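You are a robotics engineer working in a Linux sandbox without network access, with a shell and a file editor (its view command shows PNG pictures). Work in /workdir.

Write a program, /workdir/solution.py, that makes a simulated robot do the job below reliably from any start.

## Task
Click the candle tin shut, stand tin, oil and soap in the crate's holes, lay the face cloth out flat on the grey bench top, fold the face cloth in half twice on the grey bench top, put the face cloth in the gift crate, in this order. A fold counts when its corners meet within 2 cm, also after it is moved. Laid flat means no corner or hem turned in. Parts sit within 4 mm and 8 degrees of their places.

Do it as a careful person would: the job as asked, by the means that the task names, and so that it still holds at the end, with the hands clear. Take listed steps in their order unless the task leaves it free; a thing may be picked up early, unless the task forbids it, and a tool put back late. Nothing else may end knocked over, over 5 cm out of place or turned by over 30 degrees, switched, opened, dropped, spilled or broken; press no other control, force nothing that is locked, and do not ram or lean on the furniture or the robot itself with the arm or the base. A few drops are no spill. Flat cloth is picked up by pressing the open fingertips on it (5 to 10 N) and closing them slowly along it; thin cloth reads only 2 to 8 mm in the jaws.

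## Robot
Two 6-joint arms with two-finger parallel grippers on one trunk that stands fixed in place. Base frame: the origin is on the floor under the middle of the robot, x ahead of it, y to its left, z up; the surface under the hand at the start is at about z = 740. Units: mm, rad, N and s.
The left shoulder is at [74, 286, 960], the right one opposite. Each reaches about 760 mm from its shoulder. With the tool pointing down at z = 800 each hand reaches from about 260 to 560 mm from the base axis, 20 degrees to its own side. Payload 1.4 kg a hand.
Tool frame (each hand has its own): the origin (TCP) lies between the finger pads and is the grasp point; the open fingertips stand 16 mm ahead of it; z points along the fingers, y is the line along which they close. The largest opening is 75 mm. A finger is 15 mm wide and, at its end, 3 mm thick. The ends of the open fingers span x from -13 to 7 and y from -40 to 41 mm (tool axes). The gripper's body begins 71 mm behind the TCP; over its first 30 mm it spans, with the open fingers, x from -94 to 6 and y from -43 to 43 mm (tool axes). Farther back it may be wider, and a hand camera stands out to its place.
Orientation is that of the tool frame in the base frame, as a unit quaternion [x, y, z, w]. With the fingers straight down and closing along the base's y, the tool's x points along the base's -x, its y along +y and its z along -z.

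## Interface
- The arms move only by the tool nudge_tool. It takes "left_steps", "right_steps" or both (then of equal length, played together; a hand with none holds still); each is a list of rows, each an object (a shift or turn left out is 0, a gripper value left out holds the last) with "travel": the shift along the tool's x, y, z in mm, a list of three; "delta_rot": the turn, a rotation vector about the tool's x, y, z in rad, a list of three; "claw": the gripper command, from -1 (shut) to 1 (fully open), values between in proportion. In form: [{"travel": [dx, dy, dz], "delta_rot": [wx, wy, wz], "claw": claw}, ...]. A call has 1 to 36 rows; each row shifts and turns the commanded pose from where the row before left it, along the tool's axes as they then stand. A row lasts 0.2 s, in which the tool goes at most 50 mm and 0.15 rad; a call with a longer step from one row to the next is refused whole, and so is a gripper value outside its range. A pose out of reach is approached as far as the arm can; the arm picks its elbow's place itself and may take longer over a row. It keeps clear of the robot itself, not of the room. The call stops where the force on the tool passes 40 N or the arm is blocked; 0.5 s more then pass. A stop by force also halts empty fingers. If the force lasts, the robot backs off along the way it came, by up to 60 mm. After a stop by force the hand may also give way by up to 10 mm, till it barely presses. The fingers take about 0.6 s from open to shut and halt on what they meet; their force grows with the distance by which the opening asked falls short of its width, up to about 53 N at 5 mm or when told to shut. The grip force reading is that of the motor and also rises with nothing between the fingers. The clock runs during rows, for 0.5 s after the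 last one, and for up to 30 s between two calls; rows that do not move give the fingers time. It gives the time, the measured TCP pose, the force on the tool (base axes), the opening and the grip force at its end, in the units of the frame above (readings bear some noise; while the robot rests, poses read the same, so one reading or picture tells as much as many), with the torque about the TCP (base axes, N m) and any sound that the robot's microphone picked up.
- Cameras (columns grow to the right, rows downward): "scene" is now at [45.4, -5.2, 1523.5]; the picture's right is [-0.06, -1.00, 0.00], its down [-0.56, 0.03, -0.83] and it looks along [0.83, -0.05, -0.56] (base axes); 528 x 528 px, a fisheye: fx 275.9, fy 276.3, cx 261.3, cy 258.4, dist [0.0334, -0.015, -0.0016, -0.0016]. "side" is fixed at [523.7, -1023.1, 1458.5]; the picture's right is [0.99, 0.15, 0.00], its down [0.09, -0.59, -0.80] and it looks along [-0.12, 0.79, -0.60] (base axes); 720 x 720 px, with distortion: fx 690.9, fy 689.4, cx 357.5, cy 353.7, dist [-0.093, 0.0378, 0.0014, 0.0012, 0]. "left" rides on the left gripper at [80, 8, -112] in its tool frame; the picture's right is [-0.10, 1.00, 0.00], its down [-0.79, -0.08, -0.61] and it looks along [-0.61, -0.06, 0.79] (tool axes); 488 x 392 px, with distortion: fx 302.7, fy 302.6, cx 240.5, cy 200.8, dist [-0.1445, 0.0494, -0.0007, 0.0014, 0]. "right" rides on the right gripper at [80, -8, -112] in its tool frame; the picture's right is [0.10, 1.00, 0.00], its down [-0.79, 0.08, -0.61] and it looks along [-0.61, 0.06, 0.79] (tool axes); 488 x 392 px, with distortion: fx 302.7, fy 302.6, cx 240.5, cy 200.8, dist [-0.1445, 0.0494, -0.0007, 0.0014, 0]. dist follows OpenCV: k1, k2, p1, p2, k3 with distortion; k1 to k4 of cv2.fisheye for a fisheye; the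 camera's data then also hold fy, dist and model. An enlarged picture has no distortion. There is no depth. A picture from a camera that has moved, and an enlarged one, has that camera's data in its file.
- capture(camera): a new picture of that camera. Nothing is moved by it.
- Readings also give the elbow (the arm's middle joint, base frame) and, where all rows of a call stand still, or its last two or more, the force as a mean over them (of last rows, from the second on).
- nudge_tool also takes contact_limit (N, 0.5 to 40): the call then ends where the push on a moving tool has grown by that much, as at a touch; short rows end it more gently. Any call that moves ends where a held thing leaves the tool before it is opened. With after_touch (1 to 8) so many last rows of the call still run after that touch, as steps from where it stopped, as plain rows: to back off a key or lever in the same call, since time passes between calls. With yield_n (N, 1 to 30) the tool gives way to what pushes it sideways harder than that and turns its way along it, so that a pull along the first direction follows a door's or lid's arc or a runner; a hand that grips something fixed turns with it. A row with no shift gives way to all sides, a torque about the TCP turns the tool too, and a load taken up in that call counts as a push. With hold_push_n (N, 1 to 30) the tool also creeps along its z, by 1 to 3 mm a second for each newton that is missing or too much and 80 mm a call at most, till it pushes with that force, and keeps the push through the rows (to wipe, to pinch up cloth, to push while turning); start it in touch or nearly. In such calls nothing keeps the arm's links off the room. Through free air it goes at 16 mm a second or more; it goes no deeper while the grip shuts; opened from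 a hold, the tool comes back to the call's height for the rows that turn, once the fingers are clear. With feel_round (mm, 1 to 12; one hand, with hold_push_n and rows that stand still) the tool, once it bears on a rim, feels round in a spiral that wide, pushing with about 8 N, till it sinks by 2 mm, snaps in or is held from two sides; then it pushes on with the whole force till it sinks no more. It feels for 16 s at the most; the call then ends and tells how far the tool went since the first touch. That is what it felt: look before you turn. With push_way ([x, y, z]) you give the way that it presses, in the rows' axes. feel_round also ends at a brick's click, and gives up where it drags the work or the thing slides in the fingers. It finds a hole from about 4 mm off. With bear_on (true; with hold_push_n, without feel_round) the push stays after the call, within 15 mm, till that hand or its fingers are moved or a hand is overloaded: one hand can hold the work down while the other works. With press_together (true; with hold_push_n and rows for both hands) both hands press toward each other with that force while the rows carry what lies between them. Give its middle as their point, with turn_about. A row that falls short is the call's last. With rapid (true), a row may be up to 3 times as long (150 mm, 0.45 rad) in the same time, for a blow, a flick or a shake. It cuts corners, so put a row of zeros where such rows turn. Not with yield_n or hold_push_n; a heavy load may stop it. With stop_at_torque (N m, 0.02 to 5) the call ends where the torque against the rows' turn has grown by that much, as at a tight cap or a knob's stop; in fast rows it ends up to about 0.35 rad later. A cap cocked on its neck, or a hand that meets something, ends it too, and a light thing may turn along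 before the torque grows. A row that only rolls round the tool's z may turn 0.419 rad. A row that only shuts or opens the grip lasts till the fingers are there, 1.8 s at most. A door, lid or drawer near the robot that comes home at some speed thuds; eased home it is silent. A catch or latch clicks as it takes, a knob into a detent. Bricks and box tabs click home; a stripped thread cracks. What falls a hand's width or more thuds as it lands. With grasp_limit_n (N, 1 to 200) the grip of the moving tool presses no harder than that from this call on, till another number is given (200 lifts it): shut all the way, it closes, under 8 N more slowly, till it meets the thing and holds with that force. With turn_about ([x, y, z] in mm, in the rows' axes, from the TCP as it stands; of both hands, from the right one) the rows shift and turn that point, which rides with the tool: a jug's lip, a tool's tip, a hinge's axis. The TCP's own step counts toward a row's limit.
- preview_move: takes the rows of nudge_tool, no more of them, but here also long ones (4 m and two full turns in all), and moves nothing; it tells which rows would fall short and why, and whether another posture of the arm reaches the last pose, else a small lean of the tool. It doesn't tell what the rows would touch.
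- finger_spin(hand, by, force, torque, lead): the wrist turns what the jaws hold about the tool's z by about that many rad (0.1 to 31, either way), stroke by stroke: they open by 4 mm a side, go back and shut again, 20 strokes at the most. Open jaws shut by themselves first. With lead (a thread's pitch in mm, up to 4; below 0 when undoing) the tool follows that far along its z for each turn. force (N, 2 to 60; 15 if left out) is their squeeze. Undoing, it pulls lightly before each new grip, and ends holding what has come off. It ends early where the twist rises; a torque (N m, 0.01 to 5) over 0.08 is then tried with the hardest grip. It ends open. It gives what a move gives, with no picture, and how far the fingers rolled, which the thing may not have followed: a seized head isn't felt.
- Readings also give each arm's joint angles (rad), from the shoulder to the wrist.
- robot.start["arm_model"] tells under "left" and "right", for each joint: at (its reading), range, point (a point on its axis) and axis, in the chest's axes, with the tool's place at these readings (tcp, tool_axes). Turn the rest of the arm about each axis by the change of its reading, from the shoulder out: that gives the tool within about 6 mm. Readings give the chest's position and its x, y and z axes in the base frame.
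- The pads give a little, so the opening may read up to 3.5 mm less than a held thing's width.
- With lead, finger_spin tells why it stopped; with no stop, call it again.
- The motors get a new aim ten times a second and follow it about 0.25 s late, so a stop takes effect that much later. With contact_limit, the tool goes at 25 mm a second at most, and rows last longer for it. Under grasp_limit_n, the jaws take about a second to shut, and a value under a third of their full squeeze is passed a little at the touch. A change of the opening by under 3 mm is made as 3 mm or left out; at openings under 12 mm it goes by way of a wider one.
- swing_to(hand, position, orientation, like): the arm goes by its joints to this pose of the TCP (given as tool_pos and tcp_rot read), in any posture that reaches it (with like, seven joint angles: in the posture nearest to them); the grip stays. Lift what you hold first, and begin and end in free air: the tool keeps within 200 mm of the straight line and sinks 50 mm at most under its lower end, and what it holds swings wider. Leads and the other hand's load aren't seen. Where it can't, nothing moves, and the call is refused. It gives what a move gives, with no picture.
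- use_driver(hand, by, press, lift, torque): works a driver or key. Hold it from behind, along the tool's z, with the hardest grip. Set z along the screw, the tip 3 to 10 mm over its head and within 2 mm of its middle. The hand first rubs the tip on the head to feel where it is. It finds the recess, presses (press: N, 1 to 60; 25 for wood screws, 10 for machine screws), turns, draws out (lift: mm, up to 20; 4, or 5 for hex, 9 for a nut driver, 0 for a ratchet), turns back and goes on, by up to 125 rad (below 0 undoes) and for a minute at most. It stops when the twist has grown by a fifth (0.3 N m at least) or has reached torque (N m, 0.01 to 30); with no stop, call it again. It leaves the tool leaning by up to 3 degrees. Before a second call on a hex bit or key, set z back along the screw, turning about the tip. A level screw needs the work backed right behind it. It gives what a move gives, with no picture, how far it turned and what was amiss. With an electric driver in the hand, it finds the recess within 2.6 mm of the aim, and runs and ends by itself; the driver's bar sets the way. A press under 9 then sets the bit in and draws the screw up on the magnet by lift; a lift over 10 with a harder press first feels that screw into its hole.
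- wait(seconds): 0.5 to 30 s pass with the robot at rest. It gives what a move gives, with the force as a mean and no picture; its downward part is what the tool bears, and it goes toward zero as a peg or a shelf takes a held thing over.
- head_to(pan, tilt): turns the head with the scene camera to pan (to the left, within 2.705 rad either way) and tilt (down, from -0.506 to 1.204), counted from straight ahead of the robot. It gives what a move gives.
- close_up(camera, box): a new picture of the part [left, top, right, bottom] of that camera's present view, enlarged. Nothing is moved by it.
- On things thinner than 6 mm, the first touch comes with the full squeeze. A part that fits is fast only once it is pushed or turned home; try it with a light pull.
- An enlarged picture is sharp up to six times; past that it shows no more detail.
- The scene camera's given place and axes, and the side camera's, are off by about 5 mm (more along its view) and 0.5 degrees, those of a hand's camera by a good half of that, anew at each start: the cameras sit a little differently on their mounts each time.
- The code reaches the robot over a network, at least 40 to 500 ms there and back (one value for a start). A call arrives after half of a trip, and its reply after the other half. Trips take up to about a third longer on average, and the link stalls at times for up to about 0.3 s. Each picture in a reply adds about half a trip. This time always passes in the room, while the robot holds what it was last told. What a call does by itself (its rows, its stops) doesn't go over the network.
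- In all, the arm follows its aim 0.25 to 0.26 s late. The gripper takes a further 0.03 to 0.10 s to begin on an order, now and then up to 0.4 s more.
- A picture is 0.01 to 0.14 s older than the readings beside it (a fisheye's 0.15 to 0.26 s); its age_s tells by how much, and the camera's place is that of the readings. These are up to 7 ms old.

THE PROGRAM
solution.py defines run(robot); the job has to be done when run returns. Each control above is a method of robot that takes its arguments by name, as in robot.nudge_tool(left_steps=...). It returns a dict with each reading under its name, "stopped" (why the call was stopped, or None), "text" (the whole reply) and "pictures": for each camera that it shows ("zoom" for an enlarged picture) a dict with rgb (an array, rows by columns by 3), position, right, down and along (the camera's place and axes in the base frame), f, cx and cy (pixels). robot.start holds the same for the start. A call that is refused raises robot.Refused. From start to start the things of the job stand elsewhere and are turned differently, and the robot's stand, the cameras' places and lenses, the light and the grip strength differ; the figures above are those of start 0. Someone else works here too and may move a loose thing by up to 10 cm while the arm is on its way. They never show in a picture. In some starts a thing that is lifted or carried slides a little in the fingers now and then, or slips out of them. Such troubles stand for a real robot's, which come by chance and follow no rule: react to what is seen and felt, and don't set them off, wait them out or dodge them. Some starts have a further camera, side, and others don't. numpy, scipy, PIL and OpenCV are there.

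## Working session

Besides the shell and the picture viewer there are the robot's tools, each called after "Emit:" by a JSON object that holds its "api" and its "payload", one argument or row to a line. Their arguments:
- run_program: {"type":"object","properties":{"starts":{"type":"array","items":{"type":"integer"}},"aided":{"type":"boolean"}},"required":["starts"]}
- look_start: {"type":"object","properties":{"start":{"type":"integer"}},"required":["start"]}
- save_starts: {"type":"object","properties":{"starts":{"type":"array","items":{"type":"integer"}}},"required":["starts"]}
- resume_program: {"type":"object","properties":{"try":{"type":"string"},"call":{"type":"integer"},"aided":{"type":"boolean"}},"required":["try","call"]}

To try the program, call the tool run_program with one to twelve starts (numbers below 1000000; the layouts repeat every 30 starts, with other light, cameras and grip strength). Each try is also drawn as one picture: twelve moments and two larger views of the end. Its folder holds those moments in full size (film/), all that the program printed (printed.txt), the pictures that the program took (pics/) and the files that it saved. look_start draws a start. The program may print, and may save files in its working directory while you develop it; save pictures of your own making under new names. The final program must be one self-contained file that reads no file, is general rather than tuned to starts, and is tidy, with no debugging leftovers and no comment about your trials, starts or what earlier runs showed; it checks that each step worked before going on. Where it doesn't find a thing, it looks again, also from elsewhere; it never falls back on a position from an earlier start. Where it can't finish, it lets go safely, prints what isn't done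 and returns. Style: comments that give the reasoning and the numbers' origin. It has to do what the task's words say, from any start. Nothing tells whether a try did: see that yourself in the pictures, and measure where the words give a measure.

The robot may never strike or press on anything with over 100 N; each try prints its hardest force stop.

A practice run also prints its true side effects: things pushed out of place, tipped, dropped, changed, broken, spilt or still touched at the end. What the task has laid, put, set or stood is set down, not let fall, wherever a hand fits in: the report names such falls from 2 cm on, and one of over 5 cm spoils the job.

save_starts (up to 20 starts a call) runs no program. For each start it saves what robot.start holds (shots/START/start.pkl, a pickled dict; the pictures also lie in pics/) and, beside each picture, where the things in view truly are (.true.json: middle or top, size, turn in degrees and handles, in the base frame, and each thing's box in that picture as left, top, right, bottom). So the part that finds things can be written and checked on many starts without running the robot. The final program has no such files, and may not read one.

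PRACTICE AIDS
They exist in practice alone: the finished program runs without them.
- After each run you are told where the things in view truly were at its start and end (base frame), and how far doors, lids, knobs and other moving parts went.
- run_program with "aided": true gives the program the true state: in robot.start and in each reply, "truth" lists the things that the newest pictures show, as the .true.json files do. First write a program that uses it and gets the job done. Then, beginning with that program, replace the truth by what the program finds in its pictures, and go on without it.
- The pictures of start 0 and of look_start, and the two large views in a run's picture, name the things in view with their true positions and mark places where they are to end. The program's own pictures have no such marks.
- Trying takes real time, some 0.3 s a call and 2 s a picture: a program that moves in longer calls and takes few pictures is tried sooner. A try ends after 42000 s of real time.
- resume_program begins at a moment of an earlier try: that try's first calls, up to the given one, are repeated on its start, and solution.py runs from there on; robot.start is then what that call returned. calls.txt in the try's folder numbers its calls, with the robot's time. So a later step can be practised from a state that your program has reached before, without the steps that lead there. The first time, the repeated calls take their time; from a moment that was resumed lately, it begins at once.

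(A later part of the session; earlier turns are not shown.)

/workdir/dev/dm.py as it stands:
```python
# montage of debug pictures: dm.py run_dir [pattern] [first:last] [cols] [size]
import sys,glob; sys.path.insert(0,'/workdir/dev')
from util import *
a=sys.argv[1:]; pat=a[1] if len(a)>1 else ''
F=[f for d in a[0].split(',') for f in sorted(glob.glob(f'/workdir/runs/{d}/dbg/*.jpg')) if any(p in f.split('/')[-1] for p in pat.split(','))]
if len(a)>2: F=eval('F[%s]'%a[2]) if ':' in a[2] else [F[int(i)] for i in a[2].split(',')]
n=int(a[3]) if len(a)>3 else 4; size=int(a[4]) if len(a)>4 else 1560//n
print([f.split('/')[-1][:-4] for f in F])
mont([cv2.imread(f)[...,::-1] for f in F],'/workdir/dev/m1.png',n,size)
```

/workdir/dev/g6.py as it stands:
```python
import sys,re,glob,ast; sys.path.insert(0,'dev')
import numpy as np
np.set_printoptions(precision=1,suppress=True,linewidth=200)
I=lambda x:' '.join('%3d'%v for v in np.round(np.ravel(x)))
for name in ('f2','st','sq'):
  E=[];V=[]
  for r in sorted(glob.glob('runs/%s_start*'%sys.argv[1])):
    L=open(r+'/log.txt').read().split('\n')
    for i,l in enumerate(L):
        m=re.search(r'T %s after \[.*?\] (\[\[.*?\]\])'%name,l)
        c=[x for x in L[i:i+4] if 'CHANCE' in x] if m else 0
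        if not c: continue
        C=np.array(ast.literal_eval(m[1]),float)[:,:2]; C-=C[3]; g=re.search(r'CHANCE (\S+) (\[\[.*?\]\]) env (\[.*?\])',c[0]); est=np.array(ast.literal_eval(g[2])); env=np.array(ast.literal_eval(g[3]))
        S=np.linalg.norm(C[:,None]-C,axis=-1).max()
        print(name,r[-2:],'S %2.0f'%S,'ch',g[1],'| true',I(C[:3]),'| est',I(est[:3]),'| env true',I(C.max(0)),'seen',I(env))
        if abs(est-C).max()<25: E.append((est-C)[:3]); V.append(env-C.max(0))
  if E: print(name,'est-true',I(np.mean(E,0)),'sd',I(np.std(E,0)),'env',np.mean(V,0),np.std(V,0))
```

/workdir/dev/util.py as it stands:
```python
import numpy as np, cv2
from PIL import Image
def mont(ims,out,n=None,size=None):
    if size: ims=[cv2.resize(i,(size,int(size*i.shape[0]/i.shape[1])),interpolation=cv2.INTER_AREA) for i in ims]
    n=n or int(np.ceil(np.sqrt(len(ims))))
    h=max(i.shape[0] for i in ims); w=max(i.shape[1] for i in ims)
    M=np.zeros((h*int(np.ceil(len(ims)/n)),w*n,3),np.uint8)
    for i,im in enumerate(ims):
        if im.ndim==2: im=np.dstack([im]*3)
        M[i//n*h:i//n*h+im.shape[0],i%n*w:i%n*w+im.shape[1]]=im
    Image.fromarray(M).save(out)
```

View /workdir/dev/m1.png

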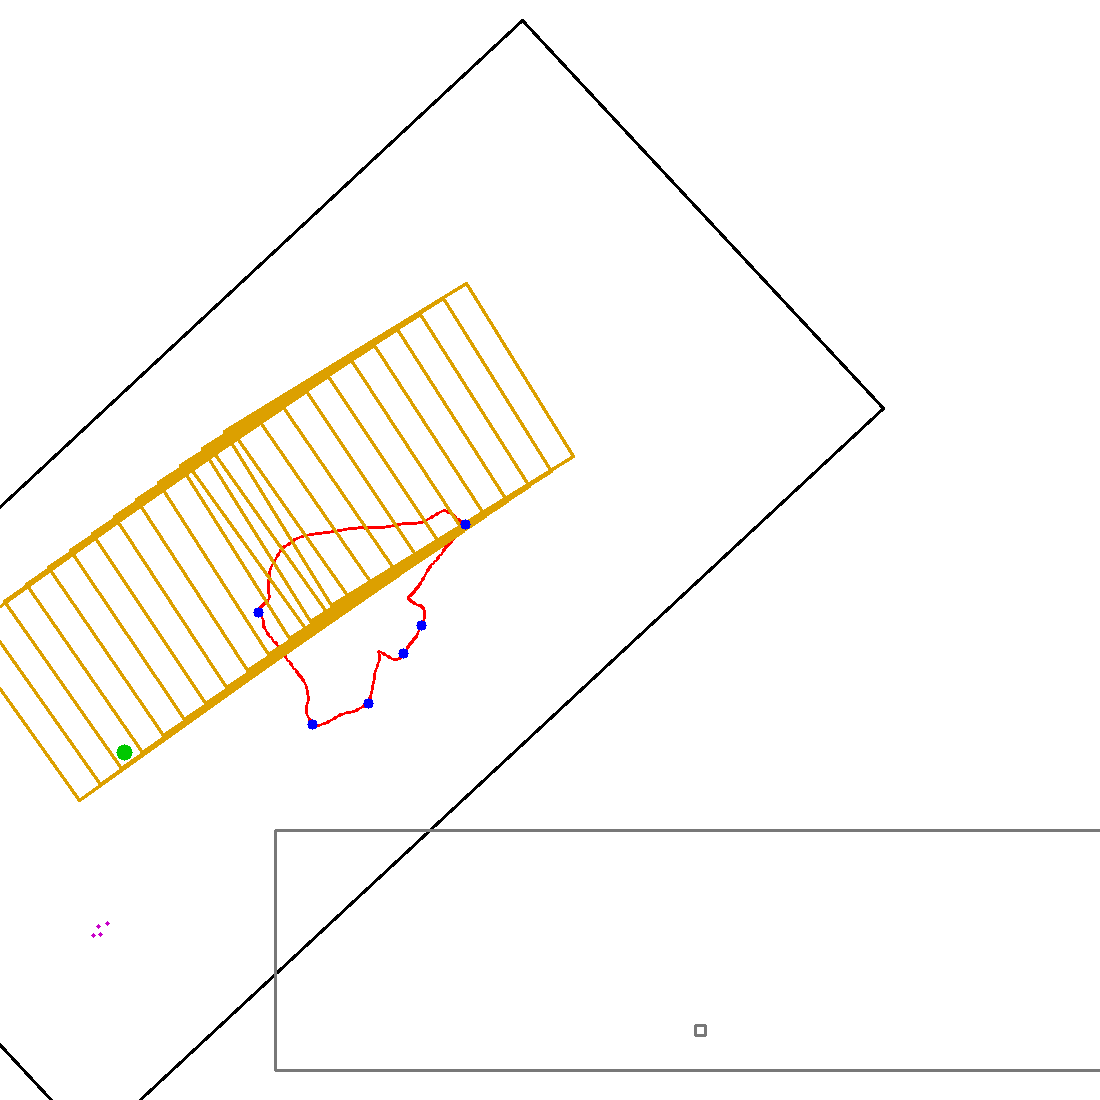

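```bash
cd /workdir; python3 dev/g6.py 042 | cut -c1-200; grep -h -A3 "pairs" runs/042_start*/log.txt | grep -e pairs -e "after" -e SEEN1 | cut -c1-170 | head -90
```

```text
f2 00 S 10 ch 0.94 | true  10   2   5   2   9   3 | est  11  10   6   9  10  -2 | env true  10   3 seen  12  10
f2 00 S 11 ch 0.99 | true   7   0   9   7  10   5 | est   7   3   8   5  10   7 | env true  10   7 seen  13   7
f2 01 S 18 ch 0.47 | true  12  -5  17   3  14  11 | est   8  -6  10   8  15  11 | env true  17  11 seen  17  12
f2 01 S  9 ch 1.00 | true  -5  -1  -3   2   4   1 | est   4   1   1   4   6   2 | env true   4   2 seen   7   3
f2 01 S 13 ch 0.66 | true   0   4   2   7   8  -5 | est   4  -4   3  10   8  -7 | env true   8   7 seen  10   8
f2 04 S 11 ch 0.97 | true   9   0   5   5  11  -1 | est  10  -5   6   5  11  -4 | env true  11   5 seen  14   5
f2 04 S 13 ch 0.86 | true  10  -8   9   2  12   0 | est   9 -11   7   3  12   2 | env true  12   2 seen  14   3
f2 07 S 14 ch 0.94 | true   9   0  10   6  14   0 | est   5  -2   3   9  13   0 | env true  14   6 seen  14   7
f2 11 S 10 ch 1.00 | true  -4   5  -3   6   3  10 | est   5   6   1   7   5  11 | env true   3  10 seen   6  12
f2 17 S  8 ch 1.00 | true   3   0   2   5   8   1 | est   6   3   6   6   9   4 | env true   8   5 seen  10   5
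f2 17 S 21 ch 0.61 | true -11  11 -11  18   7  11 | est   1   5  -1  19   9  12 | env true   7  18 seen   9  16
f2 17 S 17 ch 0.86 | true  -7   0  -1   2   7  -9 | est   0  -1   4   4   7 -11 | env true   7   2 seen   7   2
f2 21 S 13 ch 1.00 | true   1  -2   7   3  12   5 | est   6   0   8   6  10   5 | env true  12   5 seen  13   6
f2 21 S  8 ch 1.00 | true   3  -3   6   0   2   5 | est   4  -1   4   5   6   5 | env true   6   5 seen   7   6
f2 26 S  9 ch 1.00 | true   2   3   7   6   1   8 | est   2   6   6   5   7   9 | env true   7   8 seen   8  10
f2 27 S 13 ch 0.47 | true   7   8   7   8  13   1 | est   5   8   7  10  13  -8 | env true  13   8 seen  14   9
f2 27 S 10 ch 1.00 | true   1  -3   7  -2  10   2 | est   4   2   8   4   7   1 | env true  10   2 seen  10   2
f2 est-true   3   0   1   2   1  -1 sd   4   4   4   2   2   3 env [1.5 1. ] [1.1 1.7]
st 00 S 17 ch 0.06 | true  -1  17  -2   9   7   2 | est   9  18   8   5  10  -7 | env true   7  17 seen  10  20
st 00 S 15 ch 0.88 | true  10  -5  10   3  15  -2 | est   9  -3  11   0  13   1 | env true  15   3 seen  16   3
st 04 S 22 ch 0.39 | true  18  -8  13  -3  20 -10 | est  13  -9   8  -1  16  -9 | env true  20   0 seen  18   2
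st 04 S 24 ch 0.40 | true  19 -14  12  -1  18  -5 | est  11 -15  10  -2  15  -3 | env true  19   0 seen  17   1
st 07 S 17 ch 0.65 | true  11  -4  11   6  17  -4 | est   7  -6   6   3  16  -5 | env true  17   6 seen  16   4
st 11 S 13 ch 0.93 | true   9   4  10  -2  12   5 | est   8   1   3   2  10   5 | env true  12   5 seen  13   6
st 17 S 18 ch 0.89 | true  13  -5  12  -1  17  -6 | est   9  -3   9   0  13  -1 | env true  17   0 seen  16   2
st 17 S 19 ch 0.50 | true  12 -15   1  -6  10 -11 | est   2  -6   6  -2   9 -16 | env true  12   0 seen  10   1
st 21 S 15 ch 0.88 | true  12  -5  10   2  15   1 | est   8  -5  10   0  13  -1 | env true  15   2 seen  14   3
st 21 S 10 ch 0.93 | true   6   2   8  -2  10   1 | est   5  -5   6   0   8   0 | env true  10   2 seen  10   3
st 26 S 14 ch 0.91 | true  12   0  14  -3   8   2 | est   4   1   9   0  11   4 | env true  14   2 seen  13   5
st 27 S 17 ch 0.92 | true   6  -8   7  -9  15  -8 | est   6  -4  10  -2  10  -4 | env true  15   0 seen  13   1
st est-true  -3   0  -1   1  -2   0 sd   5   4   5   3   2   4 env [-0.6  1.2] [1.5 1.3]
sq 00 S 17 ch 0.05 | true   0  16  -1   8   5   0 | est   4  19   4   5   4  -7 | env true   5  16 seen   9  20
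sq 00 S  9 ch 0.96 | true   8  -4   8   4   8  -2 | est   5  -3   4   0   4   1 | env true   8   4 seen   9   4
sq 04 S 12 ch 0.55 | true   8  -7   6  -1   7 -10 | est   4  -7   3   6   4  -9 | env true   8   0 seen   8  10
sq 04 S 16 ch 0.69 | true   8 -14   7  -1   8  -5 | est   4 -15   4  -3   4  -3 | env true   8   0 seen   8   1
sq 07 S 13 ch 0.89 | true  11  -5  11   4  12  -5 | est   6  -6   4   2   4  -5 | env true  12   4 seen  11   4
sq 11 S  7 ch 0.98 | true   4   3   4  -4   4   1 | est   3  -1   3   1   3   4 | env true   4   3 seen   5   4
sq 17 S 10 ch 0.97 | true   7  -4   7  -1   9  -5 | est   6  -5   4  -1   4  -2 | env true   9   0 seen  11   1
sq 17 S 15 ch 0.67 | true   6 -11  -1  -5   9 -12 | est   3  -7   4  -3   4 -16 | env true   9   0 seen  10   1
sq 21 S  9 ch 0.94 | true   8  -4   7   3   8   1 | est   4  -5   3   0   3  -1 | env true   8   3 seen   8   3
sq 21 S  8 ch 0.95 | true   2   2   6  -4   8  -1 | est   4  -6   4  -1   3  -1 | env true   8   2 seen   8   2
sq 26 S 12 ch 0.97 | true  10   1  12  -2   8   3 | est   6  -1   4   0   4   3 | env true  12   3 seen  11   5
sq 27 S 17 ch 0.88 | true   6  -8   7  -9  15  -8 | est   6  -6  11  -3  11  -5 | env true  15   0 seen  14   1
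sq 27 S 17 ch 0.86 | true   6  -8   7  -9  15  -8 | est   6  -7  11  -3  11  -5 | env true  15   0 seen  14   1
sq est-true  -2  -1  -1   1  -4   0 sd   3   3   4   4   2   3 env [0.4 1.7] [1.4 2.6]
 366.7 pairs [[30, 10], [27, 1]]
 366.7   T f1 after [35.7, 35.7] [[-60, 149, 16], [-48, -142, 18], [6, -139, 7], [-10, 154, 3]] RES L [-50, -6, 13] R [-55, -3, 11]
 544.1 pairs [[1, 11], [1, -5]]
 544.1 SEEN1 [[-2, 4], [-4, 2], [-6, 7], [-5, 4]]
 544.1   T f1 after [36.5, 36.1] [[1, 139, 21], [8, -139, 13], [7, -146, 3], [1, 152, 7]] RES L [0, -13, 14] R [1, 7, 10]
 908.9 pairs [[-8, 13], [-2, 2]]
 908.9 SEEN1 [[-2, 3], [-2, 4], [-7, 6], [-8, 5]]
 908.9   T f1 after [36.5, 36.5] [[13, 131, 14], [-7, -153, 18], [-10, -150, 3], [6, 145, 3]] RES L [7, -14, 11] R [3, -3, 15]
 555.8 pairs [[-10, 8], [-13, 2]]
 555.8 SEEN1 [[-5, 1], [0, 5], [-3, 0], [-6, 1]]
 555.8   T f1 after [36.5, 35.8] [[1, 134, 17], [-6, -155, 13], [-13, -150, 3], [-6, 141, 3]] RES L [8, -8, 14] R [8, -6, 10]
 750.4 pairs [[-2, 15], [-4, -3]]
 750.4 SEEN1 [[-4, -3], [-3, 3], [1, 0], [-1, 2]]
 750.4   T f1 after [35.8, 35.5] [[1, 132, 18], [9, -154, 10], [4, -152, 3], [0, 145, 4]] RES L [1, -13, 14] R [4, -3, 7]
 952.8 pairs [[6, 14], [-17, -1]]
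 952.8 SEEN1 [[-14, 1], [0, 4], [-1, 2], [-2, 1]]
 952.8   T f1 after [36.5, 36.2] [[-9, 127, 22], [8, -155, 13], [5, -153, 3], [-3, 142, 3]] RES L [-6, -14, 19] R [3, -2, 10]
 357.4 pairs [[4, 11], [-11, -3]]
 357.4 SEEN1 [[-9, 3], [-3, 3], [-5, 4], [-2, 4]]
 357.4   T f1 after [35.6, 36.4] [[-9, 139, 18], [-2, -145, 13], [-7, -149, 3], [-8, 149, 7]] RES L [0, -10, 11] R [5, 3, 10]
 712.8 pairs [[-3, 10], [-15, -1]]
 712.8 SEEN1 [[-9, 0], [-4, 1], [-4, 3], [-4, 4]]
 712.8   T f1 after [36.0, 36.0] [[2, 135, 12], [0, -152, 11], [-10, -152, 3], [-1, 144, 3]] RES L [3, -9, 9] R [10, 0, 8]
 965.0 pairs [[4, 12], [31, -14]]
 965.0   T f1 after [36.4, 36.4] [[-14, 132, 24], [-21, -143, 30], [-10, -153, 3], [-11, 145, 7]] RES L [-3, -13, 17] R [-12, 10, 27]
 396.3 pairs [[32, 18], [21, 0]]
 396.3   T f1 after [36.3, 35.6] [[-42, 136, 22], [-52, -159, 15], [13, -153, 4], [0, 143, 8]] RES L [-42, -8, 14] R [-65, -6, 11]
 631.5 pairs [[0, 8], [-13, -2]]
 631.5 SEEN1 [[-6, 4], [0, 7], [-6, 3], [-5, 4]]
 631.5   T f1 after [36.3, 35.6] [[-4, 137, 20], [4, -153, 10], [-3, -151, 3], [-5, 144, 5]] RES L [1, -7, 15] R [6, -2, 7]
1120.9 pairs [[-11, 12], [23, -13]]
1120.9   T f1 after [36.3, 36.0] [[-3, 145, 9], [-51, -131, 36], [-1, -140, 6], [-11, 157, 3]] RES L [8, -12, 6] R [-50, 9, 30]
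 472.9 pairs [[36, 8], [-8, 4]]
 472.9   T f1 after [36.1, 36.0] [[0, 141, 10], [-4, -153, 12], [-13, -146, 5], [-10, 148, 6]] RES L [10, -7, 4] R [9, -7, 7]
 558.4 pairs [[-12, 15], [-1, -4]]
 558.4 SEEN1 [[-7, -1], [-7, 3], [-11, 4], [-10, 3]]
 558.4   T f1 after [35.6, 36.3] [[5, 143, 12], [3, -140, 13], [2, -140, 6], [-7, 158, 3]] RES L [12, -15, 9] R [1, 0, 7]
 459.4 pairs [[-5, 12], [-4, 0]]
 459.4 SEEN1 [[-1, 1], [-2, 0], [-2, 3], [-2, 4]]
 459.4   T f1 after [35.6, 36.1] [[-12, 142, 14], [-8, -143, 11], [-13, -144, 3], [-16, 153, 7]] RES L [5, -12, 7] R [5, 1, 8]
 889.0 pairs [[-12, 12], [-17, -2]]
 889.0 SEEN1 [[-13, -4], [-2, -2], [1, 0], [0, 3]]
 889.0   T f1 after [35.6, 35.6] [[-12, 136, 14], [3, -151, 7], [-3, -152, 3], [-24, 145, 3]] RES L [12, -9, 11] R [6, 1, 4]
1106.8 pairs [[11, 13], [-7, 4]]
1106.8 SEEN1 [[-7, 1], [-3, 2], [-7, 5], [0, 4]]
1106.8   T f1 after [35.9, 36.3] [[-10, 136, 17], [1, -153, 14], [-2, -147, 3], [-6, 150, 3]] RES L [-3, -14, 14] R [3, -6, 11]
 419.2 pairs [[-5, 12], [-7, 2]]
 419.2 SEEN1 [[-4, -1], [-1, 3], [-7, 1], [-5, 3]]
 419.2   T f1 after [35.6, 36.3] [[-3, 134, 13], [-12, -156, 13], [-16, -152, 3], [-11, 145, 7]] RES L [8, -10, 6] R [3, -5, 10]
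 727.8 pairs [[-6, 14], [-6, -1]]
 727.8 SEEN1 [[-7, 2], [-3, 5], [-10, 0], [-11, 2]]
 727.8   T f1 after [36.3, 36.0] [[0, 138, 14], [1, -149, 14], [-2, -147, 7], [-4, 150, 3]] RES L [4, -12, 11] R [3, -2, 7]
 515.6 pairs [[27, 7], [7, -5]]
 515.6   T f1 after [36.3, 35.9] [[-10, 147, 24], [-2, -134, 18], [5, -139, 3], [9, 155, 6]] RES L [-19, -8, 18] R [-6, 5, 15]
 646.1 pairs [[21, 8], [10, -5]]
 646.1   T f1 after [35.6, 36.3] [[-6, 134, 25], [-3, -146, 19], [6, -153, 3], [6, 145, 3]] RES L [-12, -11, 22] R [-9, 7, 16]
 765.5 pairs [[-9, 13], [1, 5]]
 765.5 SEEN1 [[-4, 4], [-4, 3], [-6, 3], [-8, 3]]
 765.5   T f1 after [36.1, 36.3] [[7, 129, 16], [-3, -159, 24], [-3, -155, 3], [-1, 142, 3]] RES L [8, -14, 13] R [-1, -4, 21]
 534.1 pairs [[-19, 9], [-7, -7]]
 534.1   T f1 after [36.2, 36.5] [[14, 155, 10], [15, -129, 13], [12, -135, 4], [-3, 163, 3]] RES L [18, -9, 7] R [3, 7, 9]
 620.1 pairs [[8, 9], [-4, 2]]
 620.1 SEEN1 [[-3, 4], [1, 0], [-8, 3], [2, -1]]
 620.1   T f1 after [36.2, 36.0] [[5, 144, 14], [11, -146, 16], [12, -146, 3], [2, 151, 7]] RES L [3, -6, 7] R [-1, -1, 13]
 888.8 pairs [[-1, 14], [-5, 4]]
 888.8 SEEN1 [[-2, 0], [1, 4], [-6, 3], [-4, 5]]
 888.8   T f1 after [35.7, 36.2] [[6, 127, 20], [1, -164, 17], [0, -157, 6], [3, 140, 3]] RES L [3, -13, 17] R [1, -7, 11]
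```

```bash
cd /workdir; ls runs/042_start309/dbg | sed -n '62,80p' | tr '\n' ' '; python3 dev/dm.py runs/042_start309 '*oil*' -12: 4 330 2>&1 | tail -2; grep -n "2[6-9][0-9]\.[0-9] s" runs/042_start309/calls.txt | tr '\n' ';' | cut -c1-1500
```

```text
061_crate.jpg 062_crate.jpg 063_crate.jpg 064_crate.jpg 065_crate.jpg 066_tin.jpg 067_tin.jpg 068_crate.jpg 069_oil.jpg 070_crate.jpg 071_oil.jpg 072_oil.jpg 073_oil.jpg 074_crate.jpg 075_oil.jpg 076_oil.jpg 077_oil.jpg 078_oil.jpg 079_oil.jpg     h=max(i.shape[0] for i in ims); w=max(i.shape[1] for i in ims)
ValueError: max() iterable argument is empty
175:175 261.1 s nudge_tool;176:176 262.7 s nudge_tool;177:177 265.6 s nudge_tool;178:178 266.8 s wait;179:179 266.9 s close_up;180:180 267.6 s capture;181:181 267.9 s close_up;182:182 275.1 s nudge_tool;183:183 276.2 s wait;184:184 276.4 s close_up;185:185 277.6 s nudge_tool;186:186 280.3 s nudge_tool;187:187 281.1 s nudge_tool;188:188 283.1 s nudge_tool;189:189 284.4 s nudge_tool;190:190 286.4 s nudge_tool;191:191 292.2 s nudge_tool;192:192 293.4 s wait;193:193 293.5 s close_up;194:194 294.5 s capture;195:195 294.8 s close_up;196:196 295.6 s close_up;197:197 298.2 s nudge_tool;198:198 299.4 s wait;199:199 299.5 s capture;200:200 299.7 s close_up;
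```

```bash
cd /workdir; cat > /tmp/mon.py <<'E'
import sys,cv2,numpy as np
fs=sys.argv[3:]; cols=int(sys.argv[1]); s=int(sys.argv[2])
ims=[]
for f in fs:
    i=cv2.imread(f); k=s/max(i.shape[:2]); i=cv2.resize(i,None,fx=k,fy=k,interpolation=cv2.INTER_AREA if k<1 else cv2.INTER_CUBIC); o=np.zeros((s,s,3),np.uint8); o[:i.shape[0],:i.shape[1]]=i[:s,:s]
    cv2.putText(o,'/'.join(f.split('/')[-3::2])[-30:],(3,13),0,.42,(0,255,255),1); ims.append(o)
ims+=[np.zeros_like(ims[0])]*(-len(ims)%cols)
cv2.imwrite('/workdir/dev/m1.png',np.vstack([np.hstack(ims[i:i+cols]) for i in range(0,len(ims),cols)]))
E
cp /tmp/mon.py dev/mon.py; R=runs/042_start309; ls $R/pics | sed -n '1,400p' | grep -v json | tail -22 | tr '\n' ' '; python3 dev/mon.py 4 330 $R/dbg/0{69,71,72,73,75,76,78,79}_oil.jpg
```

```text
245_scene.png 246_zoom.png 247_scene.png 248_zoom.png 249_scene.png 250_zoom.png 251_scene.png 252_zoom.png 253_scene.png 254_zoom.png 255_scene.png 256_zoom.png 257_scene.png 260_zoom.png 272_zoom.png 273_scene.png 276_zoom.png 288_zoom.png 289_scene.png 292_zoom.png 304_zoom.png 305_scene.png 
```

View /workdir/dev/m1.png

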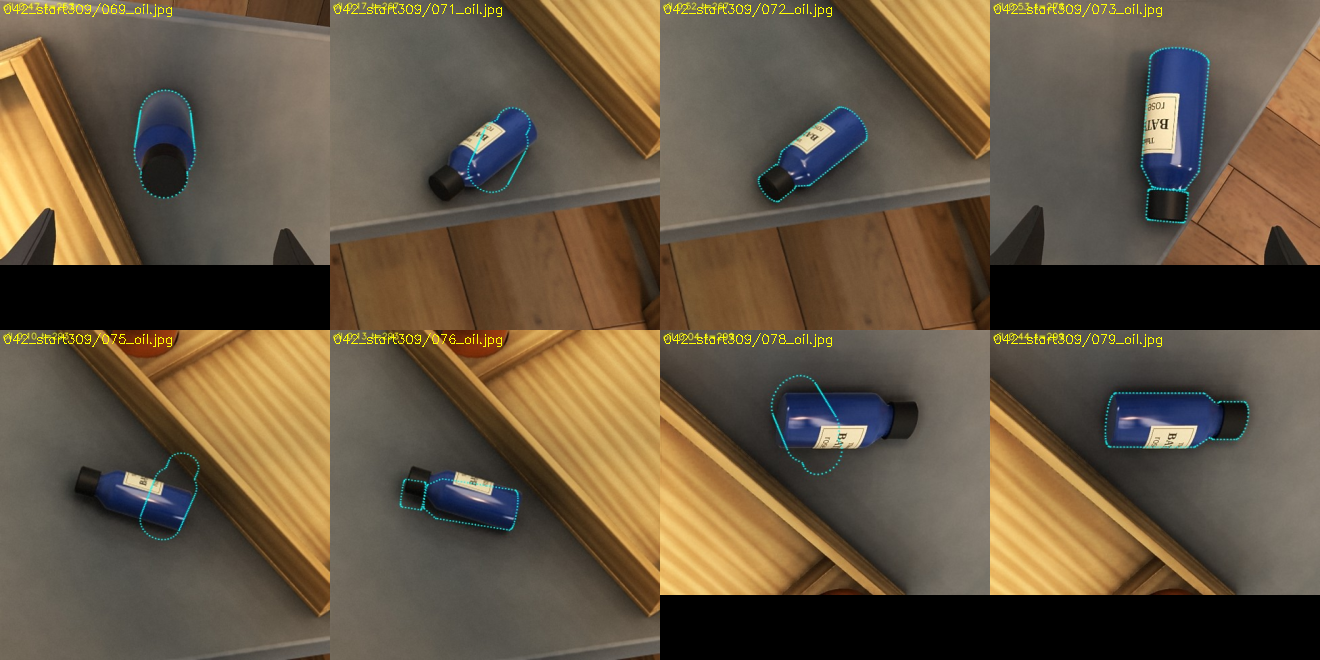

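```bash
cd /workdir; grep -n -B7 -A7 "stop:" runs/042_start301/log.txt | grep -v " T " | cut -c1-330 | tail -42; echo; grep -h "stop:" runs/042_start*/log.txt | grep -v "held thing left" | cut -c1-120
```

```text
203- 794.5 carry [('right', [90.0, 14.0])] [458.6  28.  752. ] [-94.6   0. ] -> [ 577.6 -349.1  745. ] [164.8   0. ] 0.19 rows 40
206- 808.9 pinch 0 75.00 right [460.7  31.  766. ] [-4.9 14.7  0. ] off [ 6.2  2.7 -2.9] w 16.20 [-3.2 -2.9  8.7]
210: 826.3    stop: stopped in row 4 (right hand): the force on the tool passed its limit at 40 N (the reading [('right', 0, '[ 629.1 -345.1  808.8] [-106.3   12.8    9.3]', [-0.072, 1.267, 0.0, 0.471, 1.199, 1.808, 1.712], np.float64(19.77026131741313))]
211- 826.3 CHECKPOINT stowed9 call 359
212: 827.1    stop: stopped in row 1 (right hand): the force on the tool passed its limit at 40 N (the reading [('right', 0, '[ 609.4 -344.   788.6] [-105.2   13.9    4.3]', [-0.072, 1.285, 0.0, 0.504, 1.234, 1.808, 1.712], np.float64(4.960522101960498))]
213- 827.1 trouble an arm was stopped on its way
214: 828.3    stop: stopped in row 3 (right hand): the force on the tool passed its limit at 40 N (the reading [('right', 0, '[ 620.8 -351.4  803.2] [-105.9   13.3    7.4]', [-0.084, 1.265, 0.0, 0.492, 1.21, 1.808, 1.698], np.float64(11.515625944708013))]
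215- 828.3 trouble an arm was stopped on its way
216- 833.5 crate [ 548.4 -380.5  740. ] [-105.2    0. ] 0.93 moved [ 0.  -0.1]
217- 833.5 room 1.08 1.07
218- 833.5 CYCLE 4806.26
219- 833.5 CLOTH area 0.24 sides [140. 135. 150. 152.] true 0.23 [ 8. 11. 18. 16.] 798.00
220- 833.5 corner [ 630.7 -433. ] 0.59 False
221- 833.5 corner [ 513.  -258.2] 0.02 False
--
266- 997.6 corner [387.8 -84.2] 0.08 True
267- 997.6 carry [('left', [180.0, 0.0])] [410.  -65.6 740. ] [40.  0.] -> [471.8 287.8 740. ] [-87.9   0. ] 0.42 rows 70
268-1022.0 pinch 0 36.00 left [413.4 -67.5 765.3] [-140.6   -1.3    0.5] off [ 3.8 -1.8  9.3] w 3.80 [-3.7  0.6  9. ]
269-1050.4 CLOTH area 0.59 sides [169. 189. 244. 326.] true 0.56 [ 96. 273. 229. 232.] 773.00
270-1050.4 corner [386.2   3.8] 1.67 True
271-1050.4 carry [('left', [180.0, 0.0])] [405.6  25.4 740. ] [48.2  0. ] -> [471.8 287.8 740. ] [-87.9   0. ] 0.42 rows 69
272-1067.9 pinch 0 36.00 left [406.9  28.8 757.5] [-132.    -1.2    0. ] off [1.6 3.6 1.5] w 0.80 [-1.3 -0.5  8.7]
273:1069.2    stop: stopped in row 2 (left hand): the held thing left the tool; the commanded pose is now the  [('left', 0, '[405.   29.7 765.6] [-131.8   -0.7   -0.2]', [0.744, 0.883, 0.0, 1.433, 0.86, 1.592, -1.501], np.float64(-17.426936400029273))]
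274-1076.5 pinch 1 41.00 left [409.   26.9 757.2] [-131.8   -1.5    0.3] off [3.8 1.7 1.2] w 4.00 [-1.7  1.4  8.6]
275-1104.2 CLOTH area 0.44 sides [ 30. 329. 214. 266.] true 0.43 [ 49. 154. 263. 270.] 776.00
276-1104.2 corner [431.2 -28. ] -0.23 True
277-1104.2 carry [('left', [180.0, 0.0])] [437.    0.4 740. ] [78.5  0. ] -> [471.8 287.8 740. ] [-87.9   0. ] 0.42 rows 65
278-1126.0 pinch 0 36.00 left [433.4   2.6 759.1] [-101.9   -1.    -0.7] off [-3.8  2.5  3.1] w 3.00 [-0.7 -0.1  8.2]
279-1153.7 CLOTH area 0.39 sides [291. 155. 254.  79.] true 0.38 [224. 294.  68.  69.] 777.00
280-1153.7 TIMEOUT

 826.3    stop: stopped in row 4 (right hand): the force on the tool passed its limit at 40 N (the reading [('right', 0,
 827.1    stop: stopped in row 1 (right hand): the force on the tool passed its limit at 40 N (the reading [('right', 0,
 828.3    stop: stopped in row 3 (right hand): the force on the tool passed its limit at 40 N (the reading [('right', 0,
 786.3    stop:  [('right', 1, '[ 570.9 -289.1  843.8] [-96.6  14.1   0.6]', [0.003, 1.204, 0.0, 0.469, 1.529, 1.81, 1.7
 628.2    stop:  [('right', 1, '[ 407.2 -105.4  767.6] [-87.4  -2.6  -0. ]', [0.38, 0.663, 0.0, 1.845, 0.579, 1.51, 1.86
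```

```bash
cd /workdir; for s in 300 304 311; do echo == $s; grep -v -e " T " -e "crate \[" runs/042_start$s/log.txt | awk '/do not meet/&&/folded/{on=1} on{print} /CHECKPOINT flat/{on=0}' | cut -c1-175 | grep -v -e "corner \[" -e "hem \[" -e "turn over" | head -34; done
```

```text
== 300
 644.8 trouble the folded cloth's corners do not meet
 649.3 room 1.07 1.07
 649.3 CYCLE 3747.39
 649.3 CLOTH area 0.26 sides [146. 142. 147. 141.] true 0.24 [12. 10. 28. 11.] 783.00
 649.3 carry [('right', [135.0, 0.0])] [ 419.3 -363.   740. ] [-45.3   0. ] -> [ 472.9 -160.2  740. ] [90.1  0. ] 0.95 rows 83
 667.5    gather stop: stopped in row 10 (right hand): the held thing left the tool; the commanded pose is now the measured ['[ 415.  -365.6  774.6] [89.9 -1.   1. ]']
 673.1 pinch 0 36.00 right [ 415.3 -365.7  773.2] [89.9 -1.   1. ] off [-4.3 -2.9 17.2] w 5.30 [-0.7  1.8  9.3]
 704.8 CLOTH area 0.38 sides [229. 175.  96. 184.] true 0.36 [228.  61. 103.  76.] 783.00
 704.8 carry [('right', [180.0, 0.0])] [605.7   1.1 740. ] [-124.2    0. ] -> [ 466.  -179.8  740. ] [91.7  0. ] 1.24 rows 67
 725.8 pinch 0 36.00 right [607.5  -1.9 759.8] [56.9 39.5 -0.8] off [7.5 5.4 3.9] w 0.00 [-3.9 -1.8  7.9]
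 733.3 pinch 1 41.00 right [602.9  -1.9 759.4] [55.9 38.1  0.3] off [2.6 5.1 3.2] w 0.00 [-4.1 -1.5  9.5]
 740.0 pinch 2 46.00 right [601.8  -2.3 760.6] [56.3 38.  -0.1] off [1.6 4.7 4.4] w 3.80 [ 1.1 -0.6 13. ]
 763.9 CLOTH area 0.39 sides [262.  58. 216. 166.] true 0.39 [175. 170.  82.  31.] 790.00
 763.9 carry [('left', [0.0, 0.0])] [387.   48.9 740. ] [-42.8   0. ] -> [372.9 224.6 740. ] [-64.7   0. ] 0.53 rows 66
 778.7 pinch 0 36.00 left [384.4  47.  759.2] [-42.9  -0.1  -0.7] off [-2.8 -2.   3.2] w 4.60 [ 1.6 -1.8  7.8]
 803.6 CLOTH area 0.46 sides [ 18. 249. 189. 296.] true 0.47 [100. 100. 275. 132.] 784.00
 803.6 carry [('left', [180.0, 0.0])] [552.   14.1 740. ] [154.   0.] -> [428.4 232.3 740. ] [-77.9   0. ] 0.89 rows 63
 814.3 pinch 0 36.00 left [550.8  14.3 756. ] [-25.8  26.8  -0.2] off [ 5.3 -3.  -0.9] w 3.40 [-0.4  0.4 10.2]
 836.4 CLOTH area 0.44 sides [ 60. 329. 220. 275.] true 0.43 [160. 278. 265. 114.] 776.00
 836.4 carry [('right', [180.0, 0.0]), ('left', [90.0, 0.0])] [485.  116.2 740. ] [-153.8    0. ] -> [635.9  24.4 740. ] [176.4   0. ] 3.14 rows 47
 858.6 pinch 0 33.00 right [534.4  14.3 760.9] [26.1 23.6  0.3] off [3.7 5.4 4. ] w 4.90 [-0.5 -0.7  9.2]
 858.6 pinch 0 33.00 left [435.8 221.5 757.8] [-64.   -0.1   0.7] off [2.4 1.  1.8] w 8.00 [-1.3 -0.8  7.7]
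 880.6 CLOTH area 1.00 sides [299. 298. 290. 287.] true 0.98 [295. 292. 287. 297.] 751.00
 880.6 CHECKPOINT flat8 call 405
== 304
 462.6 trouble the folded cloth's corners do not meet
 467.0 room 0.42 0.42
 467.0 CYCLE 2458.09
 467.0 CLOTH area 0.24 sides [157. 135. 154. 137.] true 0.26 [20.  9. 13. 12.] 779.00
 467.0 carry [('right', [0.0, 0.0])] [ 490.9 -347.   740. ] [41.2  0. ] -> [ 376.2 -125.5  740. ] [77.7  0. ] 0.64 rows 78
 484.4 pinch 0 36.00 right [ 487.9 -347.6  769.9] [41.4 -0.5  1. ] off [-3.4 -0.5 13.9] w 5.40 [1.7 1.8 9.7]
 513.3 CLOTH area 0.40 sides [177. 172. 256. 149.] true 0.41 [243.  17. 195.  62.] 773.00
 513.3 carry [('left', [0.0, 0.0])] [404.1 133.9 740. ] [-73.5   0. ] -> [328.8 274.9 740. ] [-66.1   0. ] 0.38 rows 62
 524.8 pinch 0 36.00 left [405.7 134.1 759.7] [-73.6  -0.6   0.2] off [1.6 0.4 3.7] w 4.00 [-1.2  0.7  9.1]
 554.7 CLOTH area 0.50 sides [214. 180. 279. 172.] true 0.50 [154. 113. 281.  89.] 783.00
 554.7 carry [('right', [-90.0, 0.0]), ('left', [-90.0, 0.0])] [466.1 129.  740. ] [175.8   0. ] -> [575.8  78.8 740. ] [179.4   0. ] 1.26 rows 49
 571.1 pinch 0 33.00 right [451.9  14.  761.8] [85.8  8.5  0.8] off [-5.7  3.7  5.1] w 0.00 [-4.2 -1.4  9. ]
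 571.1 pinch 0 33.00 left [474.3 240.9 756.1] [86.1 -0.6  0.4] off [-0.4 -4.6  0.1] w 3.60 [0.6 1.4 9.1]
 583.4 pinch 1 38.00 right [461.2   9.5 760.8] [85.8  9.  -0.6] off [ 4.  -0.7  4.1] w 0.00 [-2.5 -1.9 10.3]
 590.5 pinch 2 43.00 right [452.9  11.5 760.6] [85.9  9.4  0.6] off [-4.6  1.5  3.9] w 4.30 [ 0.7  2.  14. ]
 612.0 CLOTH area 0.82 sides [289. 209. 285. 287.] true 0.82 [266. 290. 286. 191.] 767.00
 612.0 carry [('left', [180.0, 0.0])] [587.  193.4 740. ] [-138.2    0. ] -> [381.3 286.8 740. ] [-81.7   0. ] 0.65 rows 64
 624.5 pinch 0 36.00 left [586.  188.  756.7] [42.1 18.5 -0.7] off [ 2.9 -2.2 -0.3] w 4.00 [ 1.8 -0.9 10.2]
 651.6 CLOTH area 0.46 sides [384.  50. 395.   4.] true 0.46 [242. 289. 289. 248.] 772.00
 651.6 carry [('right', [180.0, 0.0]), ('left', [-90.0, 0.0])] [427.7 165.4 740. ] [-158.1    0. ] -> [575.8  78.8 740. ] [179.4   0. ] 1.78 rows 47
 667.3 pinch 0 33.00 right [471.4  53.2 762.6] [21.3 19.2  1.4] off [2.1 5.6 5.6] w 3.20 [-4.  -0.3  9. ]
 667.3 pinch 0 33.00 left [383.7 276.7 759.3] [112.1  -1.3   0. ] off [ 2.6 -4.5  3.4] w 2.90 [-0.4  1.8 10.4]
 688.0 CLOTH area 1.01 sides [284. 298. 300. 294.] true 1.00 [298. 283. 295. 298.] 747.00
 688.0 CHECKPOINT flat7 call 323
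 816.2 trouble the folded cloth's corners do not meet
 820.5 room 0.42 0.42
 820.5 CYCLE 4943.73
 820.5 CLOTH area 0.24 sides [158. 131. 152. 127.] true 0.25 [11. 12. 26. 15.] 779.00
 820.5 carry [('right', [0.0, 0.0])] [ 491.  -346.9  740. ] [43.2  0. ] -> [ 376.2 -125.5  740. ] [77.7  0. ] 0.64 rows 77
 834.9 pinch 0 36.00 right [ 486.7 -343.4  770.4] [43.5 -0.6  0.2] off [-4.5  3.4 14.4] w 4.00 [ 0.7  2.2 10.5]
 863.2 CLOTH area 0.48 sides [100. 344. 173. 235.] true 0.47 [ 99. 178. 276.  85.] 773.00
 863.2 carry [('left', [180.0, 0.0])] [468.8  97.9 740. ] [-165.2    0. ] -> [381.3 286.8 740. ] [-81.7   0. ] 0.33 rows 61
 878.2 pinch 0 36.00 left [468.4  99.3 758.5] [14.8 -1.   0.7] off [-0.8  1.5  2.5] w 3.20 [-1.5  1.4  9.7]
 899.2 CLOTH area 0.69 sides [296. 222. 139. 336.] true 0.66 [ 41. 233. 297. 290.] 773.00
== 311
```

```bash
cd /workdir; sed -n '196,215p' runs/042_start301/log.txt | cut -c1-250; grep -n " 8[12][0-9]\.[0-9] s" runs/042_start301/calls.txt | tr '\n' ';'; ls runs/042_start301/dbg | grep -n "st" | tail -8 | tr '\n' ' '; grep -h "stop:  \[" runs/042_start*/log.txt | cut -c1-250; grep -l "stop:  \[" runs/042_start*/log.txt; python3 dev/mon.py 4 330 $(ls runs/042_start301/dbg/*s_*.jpg | tail -8)
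```

```text
 782.3 CLOTH area 0.26 sides [134. 143. 143. 150.] true 0.26 [ 8.  7. 21. 11.] 773.00
 782.3 extent [157.2 159. ] 0.26
 782.3   T f2 after [44.0] [[-14, 1, 3], [-12, 4, 8], [-5, 3, 13], [-9, 2, 23]] RES [[3, 3], [9, 3], [5, 1]] SPREAD 9
 782.3 look down right 0.52
 788.5 CHANCE 1.00 [[4, 1], [1, 4], [6, 2], [0, 0]] env [7, 3]
 788.5 CHECKPOINT quarter8 call 348
 794.5 crate [ 548.4 -380.5  740. ] [-105.2    0. ] 0.93 moved [0.3 0.1]
 794.5 carry [('right', [90.0, 14.0])] [458.6  28.  752. ] [-94.6   0. ] -> [ 577.6 -349.1  745. ] [164.8   0. ] 0.19 rows 40
 794.5   T st before [47.5] [[89, 64, -9], [92, 67, -4], [98, 66, 1], [94, 65, 11]] [[553, -318, 231]]
 801.9   T st down [74.5] [[89, 64, -9], [92, 67, -4], [98, 66, 1], [94, 65, 11]] [[-2, 3, 17]]
 808.9 pinch 0 75.00 right [460.7  31.  766. ] [-4.9 14.7  0. ] off [ 6.2  2.7 -2.9] w 16.20 [-3.2 -2.9  8.7]
 808.9   T st pinched [16.2] [[69, 63, -9], [72, 64, -4], [78, 64, 1], [74, 60, 11]] [[-3, 6, -1]]
 818.2   T st laid [15.5] [[66, 65, 3], [73, 56, 8], [72, 63, 12], [60, 67, 21]] [[-12, -4, 34]]
 824.1   T st opened [74.8] [[420, 79, -4], [412, 73, 1], [417, 69, 6], [423, 80, 14]] [[365, 160, 4]]
 826.3    stop: stopped in row 4 (right hand): the force on the tool passed its limit at 40 N (the reading [('right', 0, '[ 629.1 -345.1  808.8] [-106.3   12.8    9.3]', [-0.072, 1.267, 0.0, 0.471, 1.199, 1.808, 1.712], np.float64(19.77026131741313))
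 826.3 CHECKPOINT stowed9 call 359
 827.1    stop: stopped in row 1 (right hand): the force on the tool passed its limit at 40 N (the reading [('right', 0, '[ 609.4 -344.   788.6] [-105.2   13.9    4.3]', [-0.072, 1.285, 0.0, 0.504, 1.234, 1.808, 1.712], np.float64(4.960522101960498))
 827.1 trouble an arm was stopped on its way
 828.3    stop: stopped in row 3 (right hand): the force on the tool passed its limit at 40 N (the reading [('right', 0, '[ 620.8 -351.4  803.2] [-105.9   13.3    7.4]', [-0.084, 1.265, 0.0, 0.492, 1.21, 1.808, 1.698], np.float64(11.515625944708013))
 828.3 trouble an arm was stopped on its way
356:356 810.6 s nudge_tool;357:357 818.2 s nudge_tool;358:358 824.1 s nudge_tool;359:359 826.3 s nudge_tool;360:360 827.1 s nudge_tool;361:361 828.3 s nudge_tool; 786.3    stop:  [('right', 1, '[ 570.9 -289.1  843.8] [-96.6  14.1   0.6]', [0.003, 1.204, 0.0, 0.469, 1.529, 1.81, 1.754], np.float64(58.092049854979805))]
 628.2    stop:  [('right', 1, '[ 407.2 -105.4  767.6] [-87.4  -2.6  -0. ]', [0.38, 0.663, 0.0, 1.845, 0.579, 1.51, 1.862], np.float64(11.2327310658043))]
runs/042_start304/log.txt
runs/042_start317/log.txtls: cannot access 'runs/042_start301/dbg/*s_*.jpg': No such file or directory
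Traceback (most recent call last):
  File "/workdir/dev/mon.py", line 7, in <module>
    ims+=[np.zeros_like(ims[0])]*(-len(ims)%cols)
                        ~~~^^^
IndexError: list index out of range
```

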